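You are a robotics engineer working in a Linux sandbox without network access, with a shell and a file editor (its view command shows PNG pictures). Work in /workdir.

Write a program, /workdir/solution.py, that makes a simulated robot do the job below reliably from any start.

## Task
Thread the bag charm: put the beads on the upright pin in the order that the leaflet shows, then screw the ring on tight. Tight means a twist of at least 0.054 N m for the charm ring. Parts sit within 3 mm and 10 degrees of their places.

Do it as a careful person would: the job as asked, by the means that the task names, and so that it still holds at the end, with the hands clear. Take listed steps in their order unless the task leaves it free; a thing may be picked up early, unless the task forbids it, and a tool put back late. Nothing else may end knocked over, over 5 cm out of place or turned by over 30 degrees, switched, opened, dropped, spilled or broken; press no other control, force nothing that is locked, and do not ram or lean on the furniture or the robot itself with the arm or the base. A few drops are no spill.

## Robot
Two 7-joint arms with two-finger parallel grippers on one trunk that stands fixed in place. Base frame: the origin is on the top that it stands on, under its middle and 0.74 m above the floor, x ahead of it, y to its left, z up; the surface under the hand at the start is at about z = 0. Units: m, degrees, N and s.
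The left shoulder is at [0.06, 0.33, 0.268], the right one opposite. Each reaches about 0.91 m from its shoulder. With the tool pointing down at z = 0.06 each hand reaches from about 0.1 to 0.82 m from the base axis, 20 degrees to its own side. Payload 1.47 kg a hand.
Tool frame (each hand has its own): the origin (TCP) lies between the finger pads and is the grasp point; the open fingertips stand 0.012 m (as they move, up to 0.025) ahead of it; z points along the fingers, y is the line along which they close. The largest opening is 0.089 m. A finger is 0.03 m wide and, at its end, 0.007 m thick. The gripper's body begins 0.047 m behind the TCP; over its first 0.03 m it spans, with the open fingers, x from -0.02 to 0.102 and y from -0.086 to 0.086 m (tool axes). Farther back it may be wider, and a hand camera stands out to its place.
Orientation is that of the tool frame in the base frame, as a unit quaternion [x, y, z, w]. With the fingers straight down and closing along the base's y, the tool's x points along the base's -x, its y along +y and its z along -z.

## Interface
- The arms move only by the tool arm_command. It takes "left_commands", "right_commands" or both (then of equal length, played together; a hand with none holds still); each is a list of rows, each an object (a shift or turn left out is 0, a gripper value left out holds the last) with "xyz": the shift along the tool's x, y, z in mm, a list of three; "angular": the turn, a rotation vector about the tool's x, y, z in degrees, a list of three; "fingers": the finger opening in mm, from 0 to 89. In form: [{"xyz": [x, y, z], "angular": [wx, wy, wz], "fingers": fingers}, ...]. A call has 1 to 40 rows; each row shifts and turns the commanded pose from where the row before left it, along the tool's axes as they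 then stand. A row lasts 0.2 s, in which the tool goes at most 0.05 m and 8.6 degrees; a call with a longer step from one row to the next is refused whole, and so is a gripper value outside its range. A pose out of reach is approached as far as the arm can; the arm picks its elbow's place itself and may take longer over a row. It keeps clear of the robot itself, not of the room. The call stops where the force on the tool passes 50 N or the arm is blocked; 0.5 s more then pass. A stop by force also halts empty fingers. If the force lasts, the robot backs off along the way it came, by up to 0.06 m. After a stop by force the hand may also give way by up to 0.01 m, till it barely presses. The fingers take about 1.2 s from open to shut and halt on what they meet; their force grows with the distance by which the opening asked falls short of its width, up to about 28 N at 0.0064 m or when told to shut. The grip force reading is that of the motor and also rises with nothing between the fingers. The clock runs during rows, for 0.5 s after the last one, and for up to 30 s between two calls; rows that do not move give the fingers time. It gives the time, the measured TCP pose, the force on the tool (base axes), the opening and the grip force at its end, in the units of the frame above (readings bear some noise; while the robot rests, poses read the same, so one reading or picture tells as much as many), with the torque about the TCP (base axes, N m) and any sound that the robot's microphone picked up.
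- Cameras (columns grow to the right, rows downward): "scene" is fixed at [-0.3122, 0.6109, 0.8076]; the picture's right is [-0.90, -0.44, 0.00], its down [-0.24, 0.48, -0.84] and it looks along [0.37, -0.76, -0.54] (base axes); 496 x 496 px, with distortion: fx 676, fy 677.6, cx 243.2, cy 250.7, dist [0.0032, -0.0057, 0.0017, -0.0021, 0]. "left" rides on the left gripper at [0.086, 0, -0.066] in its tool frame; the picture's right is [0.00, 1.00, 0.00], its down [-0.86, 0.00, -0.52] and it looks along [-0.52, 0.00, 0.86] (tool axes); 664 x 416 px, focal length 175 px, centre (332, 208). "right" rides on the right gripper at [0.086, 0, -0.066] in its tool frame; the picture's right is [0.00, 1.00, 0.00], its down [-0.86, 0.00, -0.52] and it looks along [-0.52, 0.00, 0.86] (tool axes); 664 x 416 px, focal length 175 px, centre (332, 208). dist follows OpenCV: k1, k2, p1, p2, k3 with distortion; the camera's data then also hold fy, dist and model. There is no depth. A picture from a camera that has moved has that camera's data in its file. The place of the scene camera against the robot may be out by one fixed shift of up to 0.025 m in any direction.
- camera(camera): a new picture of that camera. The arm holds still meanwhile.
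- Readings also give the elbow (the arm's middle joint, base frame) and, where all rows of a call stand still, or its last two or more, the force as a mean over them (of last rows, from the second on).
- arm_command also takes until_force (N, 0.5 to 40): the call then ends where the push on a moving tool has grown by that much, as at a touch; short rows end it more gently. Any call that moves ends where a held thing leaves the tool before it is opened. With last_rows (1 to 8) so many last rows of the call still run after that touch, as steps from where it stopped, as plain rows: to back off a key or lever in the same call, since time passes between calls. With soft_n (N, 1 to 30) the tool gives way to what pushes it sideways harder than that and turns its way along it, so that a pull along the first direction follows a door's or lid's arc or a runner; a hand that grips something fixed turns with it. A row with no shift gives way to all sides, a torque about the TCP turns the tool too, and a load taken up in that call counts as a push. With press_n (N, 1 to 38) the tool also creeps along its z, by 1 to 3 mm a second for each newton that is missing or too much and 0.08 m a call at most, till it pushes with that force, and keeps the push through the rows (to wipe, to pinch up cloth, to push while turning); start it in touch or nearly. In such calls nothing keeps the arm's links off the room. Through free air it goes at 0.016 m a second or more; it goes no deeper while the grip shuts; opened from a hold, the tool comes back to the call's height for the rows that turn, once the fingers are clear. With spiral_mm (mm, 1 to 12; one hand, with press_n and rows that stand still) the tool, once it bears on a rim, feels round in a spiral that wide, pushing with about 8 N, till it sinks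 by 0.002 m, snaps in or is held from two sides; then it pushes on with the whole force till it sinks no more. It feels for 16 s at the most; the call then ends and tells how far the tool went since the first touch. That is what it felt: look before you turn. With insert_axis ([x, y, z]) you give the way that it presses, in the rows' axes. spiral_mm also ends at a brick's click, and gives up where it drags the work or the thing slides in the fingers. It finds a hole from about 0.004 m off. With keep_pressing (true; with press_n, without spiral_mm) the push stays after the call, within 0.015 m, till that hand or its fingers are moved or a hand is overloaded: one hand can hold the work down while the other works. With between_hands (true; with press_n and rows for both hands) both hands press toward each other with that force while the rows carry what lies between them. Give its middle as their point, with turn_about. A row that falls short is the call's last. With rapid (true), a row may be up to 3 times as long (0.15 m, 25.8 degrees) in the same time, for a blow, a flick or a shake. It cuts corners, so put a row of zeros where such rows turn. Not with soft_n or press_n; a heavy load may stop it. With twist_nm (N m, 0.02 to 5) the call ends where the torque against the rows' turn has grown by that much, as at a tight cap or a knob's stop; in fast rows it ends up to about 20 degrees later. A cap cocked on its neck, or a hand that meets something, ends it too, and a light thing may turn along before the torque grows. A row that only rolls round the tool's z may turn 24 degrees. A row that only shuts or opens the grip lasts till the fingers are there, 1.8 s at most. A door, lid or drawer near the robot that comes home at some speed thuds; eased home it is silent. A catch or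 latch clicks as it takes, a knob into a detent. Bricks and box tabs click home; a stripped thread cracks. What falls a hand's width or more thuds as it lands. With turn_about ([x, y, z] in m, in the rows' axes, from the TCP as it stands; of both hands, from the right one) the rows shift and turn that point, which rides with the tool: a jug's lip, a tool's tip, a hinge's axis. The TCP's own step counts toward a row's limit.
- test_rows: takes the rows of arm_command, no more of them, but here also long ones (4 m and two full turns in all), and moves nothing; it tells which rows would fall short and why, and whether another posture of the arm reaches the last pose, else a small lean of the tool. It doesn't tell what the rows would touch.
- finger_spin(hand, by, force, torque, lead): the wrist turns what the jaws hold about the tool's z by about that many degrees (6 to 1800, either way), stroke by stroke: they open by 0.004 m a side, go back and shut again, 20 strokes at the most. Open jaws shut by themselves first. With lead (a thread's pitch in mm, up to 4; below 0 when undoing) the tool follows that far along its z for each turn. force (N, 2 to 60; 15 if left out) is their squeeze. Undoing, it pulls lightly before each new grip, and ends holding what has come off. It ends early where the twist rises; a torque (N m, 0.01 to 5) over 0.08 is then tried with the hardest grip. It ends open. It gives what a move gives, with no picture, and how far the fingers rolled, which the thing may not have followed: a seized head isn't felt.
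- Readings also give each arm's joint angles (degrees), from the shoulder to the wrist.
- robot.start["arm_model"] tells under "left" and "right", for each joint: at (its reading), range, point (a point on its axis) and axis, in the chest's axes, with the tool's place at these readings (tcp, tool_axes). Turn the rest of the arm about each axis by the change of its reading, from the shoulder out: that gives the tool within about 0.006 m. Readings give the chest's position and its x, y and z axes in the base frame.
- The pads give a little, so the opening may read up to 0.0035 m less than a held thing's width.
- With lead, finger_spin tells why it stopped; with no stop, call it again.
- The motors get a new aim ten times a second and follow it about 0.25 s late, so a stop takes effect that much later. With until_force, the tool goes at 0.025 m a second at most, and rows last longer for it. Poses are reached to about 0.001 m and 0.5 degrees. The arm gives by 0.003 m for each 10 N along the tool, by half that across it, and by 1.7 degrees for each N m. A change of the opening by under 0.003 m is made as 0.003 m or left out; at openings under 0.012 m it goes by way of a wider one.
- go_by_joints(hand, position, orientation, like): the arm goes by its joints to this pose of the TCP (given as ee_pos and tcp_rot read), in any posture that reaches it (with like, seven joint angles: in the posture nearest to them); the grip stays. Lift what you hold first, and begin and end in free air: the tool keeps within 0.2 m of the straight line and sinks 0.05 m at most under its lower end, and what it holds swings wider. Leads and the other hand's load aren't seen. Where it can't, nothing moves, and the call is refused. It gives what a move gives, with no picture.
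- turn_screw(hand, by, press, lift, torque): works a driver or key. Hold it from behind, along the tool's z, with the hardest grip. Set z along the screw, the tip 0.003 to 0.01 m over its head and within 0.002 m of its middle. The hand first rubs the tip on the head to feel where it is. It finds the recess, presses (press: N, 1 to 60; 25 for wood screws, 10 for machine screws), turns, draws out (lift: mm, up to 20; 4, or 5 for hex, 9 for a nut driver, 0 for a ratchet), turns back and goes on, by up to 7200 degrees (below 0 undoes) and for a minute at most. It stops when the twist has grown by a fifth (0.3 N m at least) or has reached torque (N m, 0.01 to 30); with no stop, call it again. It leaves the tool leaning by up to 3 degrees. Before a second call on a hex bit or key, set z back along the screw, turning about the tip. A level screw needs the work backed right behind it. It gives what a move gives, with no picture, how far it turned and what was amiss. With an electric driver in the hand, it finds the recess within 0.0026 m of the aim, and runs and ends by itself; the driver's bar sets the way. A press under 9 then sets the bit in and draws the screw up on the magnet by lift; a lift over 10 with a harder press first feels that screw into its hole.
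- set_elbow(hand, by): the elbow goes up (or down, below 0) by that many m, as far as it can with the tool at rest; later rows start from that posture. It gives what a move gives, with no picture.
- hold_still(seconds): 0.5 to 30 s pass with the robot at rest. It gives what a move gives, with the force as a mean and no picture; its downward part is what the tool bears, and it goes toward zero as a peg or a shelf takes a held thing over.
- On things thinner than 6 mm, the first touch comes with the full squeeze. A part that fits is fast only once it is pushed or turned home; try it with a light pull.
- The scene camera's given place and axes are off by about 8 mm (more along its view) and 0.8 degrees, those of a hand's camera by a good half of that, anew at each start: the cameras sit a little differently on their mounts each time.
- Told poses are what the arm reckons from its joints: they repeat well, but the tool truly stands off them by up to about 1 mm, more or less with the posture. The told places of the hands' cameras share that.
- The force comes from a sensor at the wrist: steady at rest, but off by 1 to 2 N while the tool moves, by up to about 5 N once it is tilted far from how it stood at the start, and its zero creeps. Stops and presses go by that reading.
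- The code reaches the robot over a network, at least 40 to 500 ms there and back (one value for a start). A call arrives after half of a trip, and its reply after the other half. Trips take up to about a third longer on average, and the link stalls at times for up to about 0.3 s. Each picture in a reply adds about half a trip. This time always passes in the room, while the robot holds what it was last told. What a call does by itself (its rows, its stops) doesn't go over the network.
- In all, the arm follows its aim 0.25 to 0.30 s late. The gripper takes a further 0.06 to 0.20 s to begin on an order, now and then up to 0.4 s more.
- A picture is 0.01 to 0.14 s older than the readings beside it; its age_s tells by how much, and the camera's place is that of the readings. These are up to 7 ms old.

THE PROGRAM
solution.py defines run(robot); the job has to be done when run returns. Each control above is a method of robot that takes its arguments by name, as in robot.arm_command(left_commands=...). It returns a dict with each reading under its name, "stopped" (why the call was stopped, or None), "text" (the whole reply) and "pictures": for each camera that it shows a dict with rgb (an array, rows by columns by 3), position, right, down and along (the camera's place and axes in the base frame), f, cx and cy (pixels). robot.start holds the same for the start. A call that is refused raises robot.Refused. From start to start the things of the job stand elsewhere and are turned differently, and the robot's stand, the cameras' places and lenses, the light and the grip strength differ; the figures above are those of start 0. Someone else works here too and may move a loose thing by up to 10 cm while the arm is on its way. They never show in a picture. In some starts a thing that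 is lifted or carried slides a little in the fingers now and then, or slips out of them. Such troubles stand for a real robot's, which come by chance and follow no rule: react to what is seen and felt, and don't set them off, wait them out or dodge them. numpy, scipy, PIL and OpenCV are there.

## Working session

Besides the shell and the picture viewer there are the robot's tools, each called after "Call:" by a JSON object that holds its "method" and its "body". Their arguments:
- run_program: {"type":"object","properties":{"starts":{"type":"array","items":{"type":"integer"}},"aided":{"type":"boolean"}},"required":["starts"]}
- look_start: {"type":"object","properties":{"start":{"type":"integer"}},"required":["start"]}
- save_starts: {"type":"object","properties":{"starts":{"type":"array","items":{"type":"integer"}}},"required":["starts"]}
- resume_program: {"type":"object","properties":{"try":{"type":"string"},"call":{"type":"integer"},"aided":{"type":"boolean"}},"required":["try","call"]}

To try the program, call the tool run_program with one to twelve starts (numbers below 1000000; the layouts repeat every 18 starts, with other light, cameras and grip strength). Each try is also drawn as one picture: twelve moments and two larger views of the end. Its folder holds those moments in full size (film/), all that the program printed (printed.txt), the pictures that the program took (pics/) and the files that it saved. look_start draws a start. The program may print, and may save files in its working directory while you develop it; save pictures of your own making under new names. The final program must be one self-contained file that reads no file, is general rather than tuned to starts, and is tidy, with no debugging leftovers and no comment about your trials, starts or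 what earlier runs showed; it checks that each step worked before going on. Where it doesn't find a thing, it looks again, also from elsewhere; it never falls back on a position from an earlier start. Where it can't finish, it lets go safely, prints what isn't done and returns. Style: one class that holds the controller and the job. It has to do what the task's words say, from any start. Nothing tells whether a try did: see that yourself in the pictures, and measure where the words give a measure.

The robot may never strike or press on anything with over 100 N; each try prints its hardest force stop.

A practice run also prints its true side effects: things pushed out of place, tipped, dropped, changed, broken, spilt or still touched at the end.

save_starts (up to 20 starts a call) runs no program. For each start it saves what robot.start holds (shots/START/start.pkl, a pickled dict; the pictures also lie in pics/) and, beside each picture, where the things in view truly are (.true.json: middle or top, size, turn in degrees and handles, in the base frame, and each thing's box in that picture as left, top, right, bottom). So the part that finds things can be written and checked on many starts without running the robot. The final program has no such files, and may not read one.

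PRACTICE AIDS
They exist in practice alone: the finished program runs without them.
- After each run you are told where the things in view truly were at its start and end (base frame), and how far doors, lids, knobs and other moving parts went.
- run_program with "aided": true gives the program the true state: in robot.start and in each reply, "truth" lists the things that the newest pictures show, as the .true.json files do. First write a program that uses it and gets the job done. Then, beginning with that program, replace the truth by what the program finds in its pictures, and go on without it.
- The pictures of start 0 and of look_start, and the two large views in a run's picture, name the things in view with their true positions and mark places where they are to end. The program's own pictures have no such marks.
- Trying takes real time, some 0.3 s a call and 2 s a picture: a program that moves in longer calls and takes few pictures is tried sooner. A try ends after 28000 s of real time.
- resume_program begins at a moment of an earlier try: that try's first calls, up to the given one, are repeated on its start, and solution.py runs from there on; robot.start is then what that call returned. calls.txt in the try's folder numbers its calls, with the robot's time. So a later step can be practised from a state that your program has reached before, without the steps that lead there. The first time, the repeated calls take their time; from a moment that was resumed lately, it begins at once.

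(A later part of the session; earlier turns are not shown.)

```bash
cd /workdir && ls dev runs shots | head -100 && cat dev/spy.py dev/lib.py dev/evalparts.py dev/why.py dev/ed.py dev/viz.py dev/tr.sh
```

```text
dev:
base.py
build.sh
e1.py
e10.py
e11.py
e12.py
e2.py
e3.py
e4.py
e5.py
e6.py
e7.py
e8.py
e9.py
ed.py
evalparts.py
fake.py
fitbody.py
held.py
heldeval.py
heldset.py
hooks_aided.py
inhand.py
lib.py
mont.py
spy.py
strips.py
t1.py
tr.sh
viz.py
why.py

runs:
002_start1
003_start1
004_start1
005_start1
006_start5
007_start1
008_start1
009_start1
009_start13
010_start5
011_start1
012_start1
013_start5
014_start5
015_start5
016_start5
017_start0
017_start1
017_start3
018_start0
018_start3
019_start11
019_start13
019_start14
019_start3
020_start11
020_start14
020_start2
020_start4
020_start6
020_start7

shots:
0
1
10
11
12
13
14
15
16
17
2
3
4
5
6
7
8
9

import pickle, time, traceback
np.set_printoptions(suppress=True, linewidth=200, precision=4)
class Spy:
    def __init__(s, robot): s._r=robot; s.start=robot.start; s.Refused=robot.Refused; s.out=open('trace.txt','w')
    def __getattr__(s, name):
        f=getattr(s._r,name)
        def call(**k):
            try: r=f(**k)
            except s.Refused as e:
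                print('  REFUSED',name,e,file=s.out); raise
            if name!='camera' and name!='test_rows':
                h=k.get('hand') or ('left' if 'left_commands' in k else 'right' if 'right_commands' in k else s.h); s.h=h
                ex=[l[:400] for l in r['text'].split('\n') if not l.startswith(('left_','right_','time','chest','left joints','right joints','stops so far','head pan'))]
                rows=k.get(h+'_commands',[])
                print('  %s %s n%d %s t%.0f'%(name[:3],h[0],len(rows),{a:b for a,b in k.items() if a in('until_force','twist_nm')} or rows[0].get('fingers','') if rows else '',r['time']),r[h+'_ee_pos'],'F',r[h+'_contact_force'],'Tz',r[h+'_torque'][2],'w',r[h+'_grip_width'],np.round(r[h+'_joint angles']).astype(int),ex or '',file=s.out,flush=True)
            return r
        return call
class Logged(CharmThreader):
    log=[]; tag='survey'; T=[]
    def say(s,*a): print(*a,file=s.robot.out,flush=True)
    def look(s):
        import sys
        r=s.robot.camera(camera=s.hand); s.T=r.get('truth',[]); tag=sys._getframe(1).f_code.co_name+' '+s.tag
        s.log.append(dict(tag=tag,hand=s.hand,pic=r['pictures'][s.hand],truth=s.T,stack=s.stack_top,station=s.station,leaflet=s.leaflet,now={k:v for k,v in s.now.items() if k not in('pictures','truth','arm_model')}))
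        s.say(' LOOK',len(s.log)-2,tag)
        return s.develop(r['pictures'][s.hand],s.hand)
    def show(s,*names):
        for t in s.T:
            if any(t['name'].startswith(n) for n in names) and 'gift' not in t['name']: s.say('   T',t['name'],t['centre'],t.get('yaw'),t.get('tilt'))
    def go_to(s,*a,**k):
        t=time.time(); r=super().go_to(*a,**k); s.say('GO',s.hand,r and {k:float(np.round(v,3)) for k,v in r.items() if np.isscalar(v)},'%.1fs'%(time.time()-t)); return r
    def plans(s,hand,*a,**k):
        r=super().plans(hand,*a,**k); s.say(' plans',hand,[(float(round(p['cost'],2)),np.round(p['way'][-1]).astype(int).tolist(),len(p['way'])) for p in r[:1]]); return r
    def settle(s,*a): s.taps=getattr(s,'taps',0)+1; return super().settle(*a)
    def name(s): return 'charm ring' if s.tag=='ring' else s.tag+' '
    def sight(s,route):
        f=s.held['foot'].copy(); tip=super().sight(route); s.say('SIGHT',(tip-s.pin)*1000,(s.held['foot']-f)*1000,s.where(s.held['foot'])); s.show(s.name(),'charm pin')
        d=(s.held['foot']-f)[0]*1414
        if abs(d)>2: print('[slid %.1f]'%d,end=' ')
        return tip
    def thread(s):
        s.taps=0; r=super().thread(); print(s.tag,s.hand[0],s.taps,'' if r else 'FAIL w%.1f'%(s.reading('grip_width')*1000),end='; '); return r
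    def choose(s,kind):
        s.say('==',kind); s.tag=kind; n=len(s.log); p=super().choose(kind); s.say(' CHOSE',p['at'],p['yaw'],{k:round(float(v),1) for k,v in p['votes'].items()})
        if len(s.log)>n: print('[search %s %d]'%(kind,len(s.log)-n),end=' ')
        return p
    def note_parts(s,v):
        r=super().note_parts(v); s.say('  parts',' '.join(p['kind'][:3]+('' if any(p is q for q in r) else '?') for p in s.parts)); s.show(s.name()); return r
    def pick(s,part):
        n=len(part['tried']); a=part['at']; r=super().pick(part)
        if not r: print('[nopick %s %s moved %.0f]'%(s.tag,'TRIED' if len(part['tried'])>n else '',1000*np.linalg.norm(part['at']-a)),end=' ')
        return r
    def stroke(s,r,e):
        y,t=super().stroke(r,e); s.say('STROKE',round(y),round(t,3)); s.strokes=getattr(s,'strokes',0)+1
        if t>SNUG: print('s%d:%.2f'%(s.strokes,t),end=' ')
        return y,t
    def survey(s):
        o=super().survey(); print(len(s.log)-1,'looks',o==['gold','teal','white','pink','purple','white','red','gold'] or o,len(s.parts),'parts'); return o
def run(robot):
    j=Logged(Spy(robot)); j.log.append(dict(tag='START',start=dict(robot.start)))
    try: j.work(); print('DONE',j.now['time'])
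    except Exception: print(traceback.format_exc()[-200:])
    j.tag='end'; j.look(); j.show('charm ring')
    pickle.dump(j.log,open('log.pkl','wb'))
import sys,json,time; sys.path.insert(0,'/workdir/dev')
from viz import *
np.set_printoptions(suppress=True,precision=3,linewidth=200)
exec(compile(''.join(open(f).read() for f in sorted(glob.glob('/workdir/src/[a-z]_*.py'))),'core','exec'))
class R0:
    def __init__(s,n): s.start=pickle.load(open(f'/workdir/shots/{n}/start.pkl','rb')) if isinstance(n,int) else n
def truth0(n):
    th={}
    for c in ['scene','left','right']:
        for t in json.load(open(f'/workdir/shots/{n}/pics/000_{c}.true.json'))['things']:
            if 'centre' in t: th[(t['name'],tuple(t['centre']))]=t
    return list(th.values())
def station0(n): return np.array([0.504,0.33,45] if n%18 in(1,13) else [0.176,-0.29,-90])
def job_for(run):
    L=load(run); d=glob.glob(f'/workdir/runs/{run}*')[0]; n=int(d.split('start')[1])
    st=[e for e in L if e['tag']=='START']
    j=CharmThreader(R0(st[0]['start'] if st else n)); j.n=n
    return j,[e for e in L if e['tag']!='START']
def view_of(j,e):
    j.now.update(e['now']); j.hand=e['hand']; return j.develop(e['pic'],e['hand'])
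def leaf_truth(T):
    L=[t for t in T if t['name']=='bag charm leaflet']
    if not L: return None
    L=L[0]; return np.r_[(np.array(L['centre'])-0.098*CharmThreader.level(L['yaw']+90))[:2],L['yaw']]
def rect(j,v,f,res=0.001):
    a,u=np.meshgrid(np.arange(-0.22,0.22,res),np.arange(0.305,-0.01,-res)); px=j.pixels(v,j.on_leaflet(a,u,f)[0]).astype(np.float32)
    return cv2.remap((v['rgb']*np.where(np.isnan(v['blank']),0.4,1)[...,None]).astype(np.float32),px[...,0],px[...,1],cv2.INTER_LINEAR)
def tparts(T):
    out=[]
    for t in T:
        if 'bead' in t['name'] or t['name']=='charm ring':
            k='ring' if 'ring' in t['name'] else t['name'].split()[0]
            out.append(dict(kind=k,at=np.array(t['centre']),yaw=t.get('yaw',0),tilt=t.get('tilt',0)))
    return out
import sys; sys.path.insert(0,'/workdir/dev')
from lib import *
from collections import defaultdict,Counter
from multiprocessing import Pool
def one(run):
    j,L=job_for(run); j.station=station0(j.n); out=[]; bad=[]
    j.leaflet=L[-1].get('leaflet',None)
    if j.leaflet is None: j.leaflet=leaf_truth(truth0(j.n%18))
    for i,e in enumerate(L[:140]):
        if e['tag'].split()[0] not in('look_at','look_closely','pick','over','mat','hover') or not e['truth']: continue
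        v=view_of(j,e); j.stack_top=e.get('stack',0.13); T=[p for p in tparts(e['truth']) if 0<p['at'][2]<0.03]
        P=j.find_parts(v,v['position']+0.06*j.level(j.heading())); h=j.heading()
        def cut(c,lab):
            g=c*[1,1,0]+0.013*UP+np.stack(np.meshgrid(*[np.arange(-25,25,0.5)/1000]*2,[0]),-1)[:,:,0]; bad.append((np.nan_to_num(j.colours_at(v,g))*1.2,lab))
        for p in P:
            q=min(T,key=lambda q:np.linalg.norm((q['at']-p['at'])[:2])); d=(p['at']-q['at'])*[1000,1000,0]
            if np.linalg.norm(d)>9: out.append(('FP',p['kind'],p['range'],p['likeness'])); cut(p['at'],'FP %s %.2f'%(p['kind'][:3],p['likeness'])); continue
            q['hit']=1
            if q['kind']!=p['kind']: out.append(('X',q['kind']+'>'+p['kind'],p['range'],p['lead'])); cut(p['at'],'%s>%s %.3f'%(q['kind'][:2],p['kind'][:2],p['lead'])); continue
            tq=min(q['tilt'],180-q['tilt']) if q['kind']!='ring' else q['tilt']
            if tq>10: out.append(('lying',q['kind'],p['range'],tq,p['tilt'],p.get('upness',0.1))); cut(p['at'],'L%d>%d %d %.2f'%(tq,p['tilt'],p['yaw'],p['range'])) if p['range']<0.25 else 0; continue
            if p['tilt'] and p['kind']!='black': out.append(('T',p['kind'],p['range'])); cut(p['at'],'T%d %.3f %.2f'%(p['tilt'],p['upness'],p['range'])); continue
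            out.append(('ok',p['kind'],p['range'],p['likeness'],d@j.level(h),d@j.level(h+90),j.wrap(p['yaw']-q['yaw'],180 if p['kind']=='ring' else 90)*(p['kind'] in('ring','pink','yellow')),p.get('upness',0.1)))
        for q in T:
            d=v['position']-q['at']; ring=q['at']+0.014*j.level(np.arange(0,360,30))
            if 'hit' not in q and np.hypot(*d[:2])<0.75*d[2] and j.in_sight(v['position'],ring).all() and np.isfinite(j.sample(v['blank'],j.pixels(v,ring))).all() and np.linalg.norm(d)<0.42:
                out.append(('miss',q['kind'],np.linalg.norm(d))); cut(q['at'],'miss %s %.2f'%(q['kind'][:3],np.linalg.norm(d)))
    return out,bad
R=Pool(2).map(one,sys.argv[1:]); out=sum((r[0] for r in R),[]); bad=sum((r[1] for r in R),[])
for lo,hi in((0,0.25),(0.25,0.42),(0.42,1)):
    o=[x for x in out if lo<x[2]<=hi]; print('range',hi,dict(Counter(x[0]+' '+x[1] for x in o if x[0]!='ok')))
    if hi<1:
      for k in SIZE:
        a=np.array([x[3:] for x in o if x[0]=='ok' and x[1]==k])
        if len(a): print('  %-6s n%3d like %.2f/%.2f ahead %.1f±%.1f left %.1f±%.1f max %.1f yaw %d/%d up %.3f/%.3f'%(k,len(a),a[:,0].min(),np.median(a[:,0]),a[:,1].mean(),a[:,1].std(),a[:,2].mean(),a[:,2].std(),np.hypot(a[:,1],a[:,2]).max(),np.median(abs(a[:,3])),abs(a[:,3]).max(),a[:,4].min(),np.median(a[:,4])))
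if bad: sheet([b[0] for b in bad[:84]],14,labels=[b[1] for b in bad])
exec(open('/workdir/dev/lib.py').read())
def scene(j,e):
    j.now.update(e['now']); j.hand=e['hand']; j.station=e['station']; j.leaflet=e['leaflet']; j.stack_top=e['stack']
    j.parts=[dict(kind=t['kind'],yaw=t['yaw'],at=np.r_[t['at'][:2],j.ground_at(t['at'])],tried=[]) for t in tparts(e['truth']) if t['at'][2]<0.03]
if __name__=='__main__':
  j,L=job_for(sys.argv[1]); scene(j,L[int(sys.argv[2])])
  part=min(j.parts,key=lambda p:np.linalg.norm(p['at'][:2]-[float(sys.argv[3]),float(sys.argv[4])]))
  balls=j.hand_balls(OPENING)
  for h in range(60,260,10):
    r=j.pick_route(part,h)
    if not r: print(h,None); continue
    g=np.array([j.room_distance(p+balls[:,:3]@t.T,balls[:,3],part)-balls[:,3] for p,t in r['poses']]); i,k=np.unravel_index(g.argmin(),g.shape)
    p,t=r['poses'][i]; print(h,'cost %.1f open %.0f gap %.1f pose %d'%(r['cost'],r['opening']*1e3,g.min()*1e3,i),balls[k],p+balls[k,:3]@t.T)
def sub(p,a,b):
    s=open(p).read(); assert s.count(a)==1,(p,a,s.count(a)); open(p,'w').write(s.replace(a,b))
def cut(p,a,b,new):
    s=open(p).read(); i=s.index(a); k=s.index(b,i+1) if b else len(s); open(p,'w').write(s[:i]+new+s[k:])
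A,B,C,D=['/workdir/src/'+n for n in('a_head.py','b_plan.py','c_see.py','d_job.py')]
import pickle,numpy as np,cv2,glob
def load(run): return pickle.load(open(glob.glob(f'/workdir/runs/{run}*/log.pkl')[0],'rb'))
def proj(p,X):
    d=X-p['position']; z=d@p['along']; z=np.where(z>1e-3,z,1e-3)
    return np.stack([p['cx']+p['f']*(d@p['right'])/z,p['cy']+p['f']*(d@p['down'])/z],-1)
def ortho(p,c,half,res,z,off=0.5):
    a=np.arange(-half,half,res); X=np.stack(np.broadcast_arrays(c[0]-a[:,None],c[1]-a[None],z),-1)
    uv=(proj(p,X)-off).astype(np.float32); return cv2.remap(p['rgb'],uv[...,0],uv[...,1],cv2.INTER_CUBIC)
def sheet(ims,cols,out='/workdir/pics/m.png',labels=None):
    h=max(i.shape[0] for i in ims); w=max(i.shape[1] for i in ims); rows=-(-len(ims)//cols); M=np.zeros((rows*h,cols*w,3),np.uint8)
    for k,i in enumerate(ims):
        i=np.clip(i,0,255).astype(np.uint8)
        if i.ndim==2: i=np.dstack([i]*3)
        i=np.ascontiguousarray(i)
        if labels: cv2.putText(i,str(labels[k]),(2,11),0,0.4,(255,255,0),1)
        M[k//cols*h:k//cols*h+i.shape[0],k%cols*w:k%cols*w+i.shape[1]]=i
    cv2.imwrite(out,M[...,::-1])
def crop(p,u,v,r,s,rv=None):
    rv=rv or r
    return cv2.resize(cv2.getRectSubPix(p['rgb'],(2*r,2*rv),(float(u),float(v))),None,fx=s,fy=s,interpolation=cv2.INTER_CUBIC)
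#!/bin/bash
# tr.sh run from to
sed -n "$2,$3p" /workdir/runs/$1/trace.txt | sed "s/{'until_force': \([0-9.]*\)}/uf\1/; s/{'twist_nm': \([0-9.]\{4\}\)[0-9]*}/tw\1/; s/, / /g; s/  */ /g; s/\[[-0-9 ]*\] \(\[.\|$\)/\1/; s/\([[ -]\)0\./\1./g; s/stopped in row \([0-9]*\) ([a-z]* hand): the force on the tool changed.*/TOUCH@\1/; s/; the commanded pose.*//" | cut -c1-${4:-150}
```

View /workdir/start0/pics/000_scene.png

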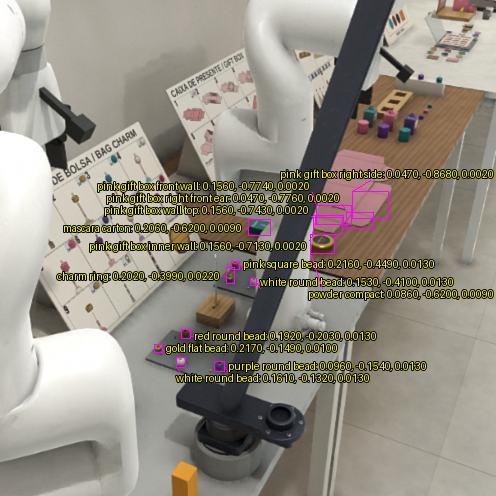

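```bash
cd /workdir && time python dev/evalparts.py 020_start11 020_start14 020_start2 020_start7
```

```text
range 0.25 {'T white': 5, 'T yellow': 19, 'T gold': 8, 'lying white': 14, 'lying gold': 5, 'miss black': 1, 'FP ring': 1}
  gold   n 11 like 0.92/0.96 ahead 0.2±0.7 left 0.0±0.6 max 1.6 yaw 0/0 up 0.006/0.016
  ring   n 18 like 0.97/0.99 ahead 0.3±0.5 left -0.5±0.7 max 1.5 yaw 1/6 up 0.033/0.094
  pink   n 11 like 0.95/0.98 ahead 0.4±0.6 left -0.2±0.5 max 1.7 yaw 2/5 up 0.001/0.027
  yellow n  4 like 1.01/1.02 ahead 0.6±0.5 left -0.7±0.7 max 1.8 yaw 0/5 up 0.013/0.016
  teal   n  8 like 0.98/0.99 ahead 0.2±0.7 left -0.3±0.8 max 1.6 yaw 0/0 up 0.029/0.044
  white  n 21 like 0.95/0.96 ahead 0.5±0.6 left -0.3±0.6 max 1.8 yaw 0/0 up 0.000/0.012
  purple n 16 like 0.97/0.98 ahead -0.2±0.9 left -0.2±0.8 max 1.9 yaw 0/0 up 0.022/0.032
  red    n 15 like 0.98/0.98 ahead 0.2±0.6 left -0.1±0.8 max 2.7 yaw 0/0 up 0.027/0.032
  black  n 18 like 0.91/0.95 ahead -1.4±1.2 left -0.9±1.4 max 3.4 yaw 0/0 up -0.052/-0.028
range 0.42 {'FP gold': 1, 'T yellow': 24, 'T white': 19, 'T gold': 5, 'T pink': 3, 'T purple': 1, 'T teal': 1, 'FP purple': 1, 'FP white': 3, 'FP black': 4, 'FP yellow': 1, 'lying white': 7, 'lying gold': 7, 'miss black': 1}
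  gold   n 17 like 0.92/0.97 ahead -1.0±1.8 left 0.1±1.3 max 3.5 yaw 0/0 up 0.001/0.009
  ring   n 33 like 0.95/0.98 ahead -0.2±0.9 left -0.1±1.2 max 3.3 yaw 4/10 up 0.013/0.094
  pink   n  1 like 0.97/0.97 ahead 1.7±0.0 left 0.9±0.0 max 1.9 yaw 15/15 up 0.004/0.004
  yellow n  1 like 1.02/1.02 ahead -2.1±0.0 left -1.0±0.0 max 2.3 yaw 5/5 up 0.001/0.001
  teal   n  3 like 0.96/0.97 ahead 0.8±0.7 left -0.5±1.3 max 2.6 yaw 0/0 up 0.002/0.011
  white  n 12 like 0.93/0.97 ahead 0.5±0.9 left 0.0±1.2 max 2.9 yaw 0/0 up 0.002/0.009
  purple n  5 like 0.96/0.96 ahead -0.5±1.0 left 1.1±0.6 max 2.8 yaw 0/0 up 0.007/0.016
  red    n 12 like 0.97/0.98 ahead 0.1±0.9 left -0.1±1.7 max 3.0 yaw 0/0 up 0.000/0.016
  black  n 17 like 0.90/0.94 ahead -2.4±1.8 left -0.3±1.8 max 6.7 yaw 0/0 up -0.040/-0.018
range 1 {'X yellow>gold': 1, 'FP gold': 11, 'T white': 1, 'T pink': 4, 'FP white': 3, 'X ring>gold': 2, 'T yellow': 1}
real	1m28.885s
user	2m37.184s
sys	0m0.568s
```

```bash
cd /workdir && for r in runs/020_*; do echo $r; cat $r/printed.txt | cut -c1-900; done; diff <(cat /tmp/src_020/c_see.py) src/c_see.py | head -150
```

```text
runs/020_start11
3 looks True 11 parts
gold l 0 FAIL w0.0; gold r 1 ; teal r 1 ; [nopick white TRIED moved 0] [nopick white  moved 0] white r 1 ; pink r 1 ; purple l 1 ; [nopick white TRIED moved 0] [nopick white TRIED moved 0] [nopick white TRIED moved 0] [nopick white TRIED moved 0] [nopick white TRIED moved 0] [nopick white TRIED moved 0] [nopick white TRIED moved 0] [nopick white TRIED moved 0] [nopick white TRIED moved 0] [nopick white TRIED moved 0] [nopick white TRIED moved 0] [nopick white TRIED moved 0] (kind)
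    ~~~~~~~~~~~^^^^^^
  File "solution.py", line 1205, in put_on
    raise RuntimeError(f"the {kind} part could not be put on the pin")
RuntimeError: the white part could not be put on the pin

runs/020_start14
3 looks True 11 parts
gold l 1 ; teal r 1 ; white l 1 ; [nopick pink  moved 1] pink r 1 ; purple l 1 ; [nopick white TRIED moved 0] [nopick white TRIED moved 0] [nopick white TRIED moved 0] [nopick white TRIED moved 0] [nopick white TRIED moved 0] [nopick white TRIED moved 0] [nopick white TRIED moved 0] [nopick white TRIED moved 0] [nopick white TRIED moved 0] [nopick white TRIED moved 0] [nopick white TRIED moved 0] [nopick white TRIED moved 0] (kind)
    ~~~~~~~~~~~^^^^^^
  File "solution.py", line 1205, in put_on
    raise RuntimeError(f"the {kind} part could not be put on the pin")
RuntimeError: the white part could not be put on the pin

runs/020_start2
3 looks True 11 parts
[nopick gold  moved 2] gold r 1 FAIL w0.0; gold r 1 ; teal r 1 ; white r 1 ; pink r 1 ; purple l 1 ; white r 1 ; red r 1 ;                                         ~~~~~~~~~~~~~~^^^^^^
  File "solution.py", line 917, in choose
    raise RuntimeError(f"no {kind} part is to be seen")
RuntimeError: no gold part is to be seen

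runs/020_start4
3 looks True 11 parts
gold l 1 ; teal r 1 ; white r 1 ; pink r 1 ; purple l 1 ; white r 1 ; red l 1 ; gold r 1 ; ring r 1 ; s17:0.07 s18:0.16 DONE 1039.2
runs/020_start6
3 looks True 11 parts
[nopick gold TRIED moved 1] [nopick gold  moved 0] gold l 1 ; teal r 1 ; white r 1 ; pink r 1 ; purple l 1 ; white r 1 FAIL w15.5; white r 1 ; red r 1 ; gold r 1 ; ring r 1 ; s16:0.07 s17:0.09 s18:0.21 DONE 1055.3
runs/020_start7
4 looks True 11 parts
[nopick gold TRIED moved 2] [nopick gold TRIED moved 1] [nopick gold  moved 0] gold r 1 ; [nopick teal  moved 2] [slid -3.7] teal r 1 ; [nopick white TRIED moved 0] [nopick white  moved 0] [nopick white TRIED moved 0] [nopick white  moved 13] white r 7 FAIL w15.7; white r 7 FAIL w15.7; white r 7 FAIL w15.7; white r 7 FAIL w15.7; white r 6 ; [nopick pink  moved 1] [nopick pink TRIED moved 1] [nopick pink TRIED moved 2] pink r 1 ; purple l 1 ; [search white 4] white r 7 FAIL w15.7; white r 7 FAIL w14.7; white r 7 FAIL w14.7; [nopick white  moved 0] white l 7 FAIL w15.2; white l 7 FAIL w15.2; white l 7 FAIL w15.2; white l 7 FAIL w16.0; white l 7 FAIL w16.0; white l 7 FAIL w16.0; [nopick white TRIED moved 0] white l 0 FAIL w0.0; [search white 1] [nopick white TRIED moved 1] [nopick white TRIED moved 1] [nopick white TRIED moved 5] white l 7 FAIL w15.7; white l 7 FAIL w15.7; white l 7 FAIL w1
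    ~~~~~~~~~~~^^^^^^
  File "solution.py", line 1205, in put_on
    raise RuntimeError(f"the {kind} part could not be put on the pin")
RuntimeError: the white part could not be put on the pin

229,230c229,230
<         x, y = self.level(self.station[2] + np.array([0, 90])) @ (point - self.pin)
<         return MAT_TOP if any(abs(x - m[0]) < m[2] + 0.001 and abs(y - m[1]) < m[3] + 0.001 for m in MATS) else 0.0
---
>         return max([top for box, top in zip(MATS + (BLOCK,), (MAT_TOP, MAT_TOP, BLOCK_TOP))
>                     if self.box_distance(point, box, 1.0) < 0.001], default=0.0)
233c233
<         """Which of the points neither the leaflet, the pin nor a post of the robot hides from the eye."""
---
>         """Which of the points neither the leaflet, the pin, its block nor a post of the robot hides from the eye."""
236c236
<         clear = self.post_distance(line, posts)[0].min(-1) > 0
---
>         clear = np.minimum(self.post_distance(line, posts)[0].min(-1), self.box_distance(line, BLOCK, BLOCK_TOP)) > -0.002
238c238
<             clear &= self.leaflet_distance(line, self.leaflet) > 0.004
---
>             clear &= self.leaflet_distance(line, self.leaflet) > -0.002
241,242c241,255
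<     def solids(self, kind, yaw):
<         """A part as convex clouds of points, about the middle of its foot."""
---
>     @staticmethod
>     def attitudes(kind):
>         """The ways in which a part comes to rest: its tilt, and its yaw or the heading towards which it tilts."""
>         if kind == "ring":
>             spans = {0: (180, 5), 97: (360, 10)}
>         elif kind in SQUARE:
>             spans = {0: (90, 5), 90: (180, 5)}
>         elif kind in ROUND:
>             spans = {0: (1, 1), 43: (360, 15), 66: (360, 20), 90: (180, 20)}
>         else:
>             spans = {0: (1, 1), 90: (180, 10)}
>         return [(tilt, yaw) for tilt, (end, step) in spans.items() for yaw in range(0, end, step)]
> 
>     def solids(self, kind):
>         """An upright part as convex clouds of points, about its middle; for the ring, that of its nut."""
245,247c258,260
<         if kind in SQUARE:
<             rim = np.sqrt(2) * self.level(yaw + np.arange(45, 360, 90))
<         elif kind == "ring":
---
>         if kind in ROUND:
>             return [np.vstack([np.sqrt(width ** 2 / 4 - z ** 2) * rim + z * UP for z in np.linspace(-height, height, 7) / 2])]
>         if kind == "ring":
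249,255c262,266
<             loop = 0.0097 * (spokes[:, :1] * self.level(yaw) + spokes[:, 1:2] * UP) + 0.0215 * UP
<             wire = loop[:, None] + 0.0018 * rim
<             return [np.vstack([width / 2 * rim, width / 2 * rim + 0.01 * UP]), *np.hstack([wire[:-1], wire[1:]])]
<         elif kind != "gold":
<             return [np.vstack([np.sqrt(width ** 2 / 4 - z ** 2) * rim + (height / 2 + z) * UP
<                                for z in np.linspace(-height / 2, height / 2, 7)])]
<         return [np.vstack([width / 2 * rim, width / 2 * rim + height * UP])]
---
>             wire = (0.0097 * spokes[:, [0, 2, 1]] + 0.0165 * UP)[:, None] + 0.0018 * np.vstack([np.eye(3), -np.eye(3)])
>             return [np.vstack([width / 2 * rim + z * UP for z in (-0.005, 0.005)]), *np.hstack([wire[:-1], wire[1:]])]
>         if kind in SQUARE:
>             rim = np.sqrt(2) * self.level(np.arange(45, 360, 90))
>         return [np.vstack([width / 2 * rim + z * UP for z in (-height / 2, height / 2)])]
257,260c268,272
<     def silhouette(self, kind, yaw, eye):
<         """How a part covers the level MAP_LIFT over its foot, in mm, seen from an eye that far from the foot."""
<         canvas = np.zeros((4 * 65, 4 * 65), np.uint8)
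<         clouds = [(cloud, 255) for cloud in self.solids(kind, yaw)]
---
>     def silhouette(self, kind, tilt, yaw, eye, level):
>         """How a part covers a map in mm at this level over its foot, seen from an eye that far from the foot."""
>         turn = Rotation.from_euler("ZYZ", (yaw, tilt, 90 * (tilt > 0)), degrees=True).as_matrix()
>         clouds = [(cloud @ turn.T, 255) for cloud in self.solids(kind)]
>         middle = -clouds[0][0][:, 2].min() * UP
262c274,276
<             clouds.append((HOLE / 2 * self.level(np.arange(0, 360, 30)) + SIZE[kind][1] * UP, 0))
---
>             end = np.sign(eye @ turn[:, 2]) * SIZE[kind][1] / 2 * UP
>             clouds.append(((HOLE / 2 * self.level(np.arange(0, 360, 30)) + end) @ turn.T, 0))
>         canvas = np.zeros((4 * 65, 4 * 65), np.uint8)
264,265c278,280
<             flat = eye[:2] + (cloud - eye)[:, :2] * (eye[2] - MAP_LIFT) / (eye[2] - cloud[:, 2:])
<             cv2.fillConvexPoly(canvas, cv2.convexHull(np.int32(16 * (4000 * flat + 129.5))), shade, shift=4)
---
>             rays = np.vstack([MAP_LIFT * UP, cloud + middle]) - eye
>             flat = rays[:, :2] * (level - eye[2]) / rays[:, 2:]
>             cv2.fillConvexPoly(canvas, cv2.convexHull(np.int32(16 * (4000 * (flat[1:] - flat[0]) + 129.5))), shade, shift=4)
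284c299
<         """The kind, place and yaw of the part that best explains a patch of a level map about this foot."""
---
>         """The kind, place and attitude of the part that best explains a patch of a level map about this foot."""
287,288c302,303
<             for yaw in range(0, 180 if kind == "ring" else 90 if kind in SQUARE else 1, 5):
<                 shape = self.silhouette(kind, yaw, eye)
---
>             for tilt, yaw in self.attitudes(kind):
>                 shape = self.silhouette(kind, tilt, yaw, eye, MAT_TOP + MAP_LIFT - foot[2])
294,295c309,310
<                 found.append({"kind": kind, "yaw": yaw, "at": foot + np.r_[shift, 0] / 1000,
<                               "range": np.linalg.norm(eye), "likeness": near[1, 1] + bonus})
---
>                 found.append({"kind": kind, "tilt": tilt, "yaw": yaw, "at": foot + np.r_[shift, 0] / 1000,
>                               "range": np.linalg.norm(eye), "likeness": near[1, 1] + bonus - LYING_DOUBT * (tilt > 0)})
297a313
>         best["upness"] = max(p["likeness"] for p in found if not p["tilt"]) - max(p["likeness"] for p in found if p["tilt"])
305c321,322
<         maps += [(self.tinted(flat, hue, within, 0.12) * np.sqrt(np.ptp(flat["rgb"], axis=2) / 60), 0.25, 55)
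---
>         solid = np.exp(light - cv2.morphologyEx(light, cv2.MORPH_CLOSE, cv2.getStructuringElement(cv2.MORPH_ELLIPSE, (7, 7))))
>         maps += [(self.tinted(flat, hue, within, 0.12) * np.sqrt(np.ptp(flat["rgb"], axis=2) / 60) * solid ** (2 * (hue != 48)), 0.25, 55)
333c350,351
<         return point + ray * (self.ground_at(point) + height - point[2]) / ray[2] - height * UP
---
>         feet = [point + ray * (top + height - point[2]) / ray[2] - height * UP for top in (BLOCK_TOP, MAT_TOP, 0.0)]
>         return next(foot for foot in feet if self.ground_at(foot) > foot[2] - 0.001)
353c371
<                 found.append({"kind": "white", "yaw": 0, "at": foot, "likeness": 0.905, "lead": 0.02,
---
>                 found.append({"kind": "white", "tilt": 0, "yaw": 0, "at": foot, "likeness": 0.905, "lead": 0.02,
```

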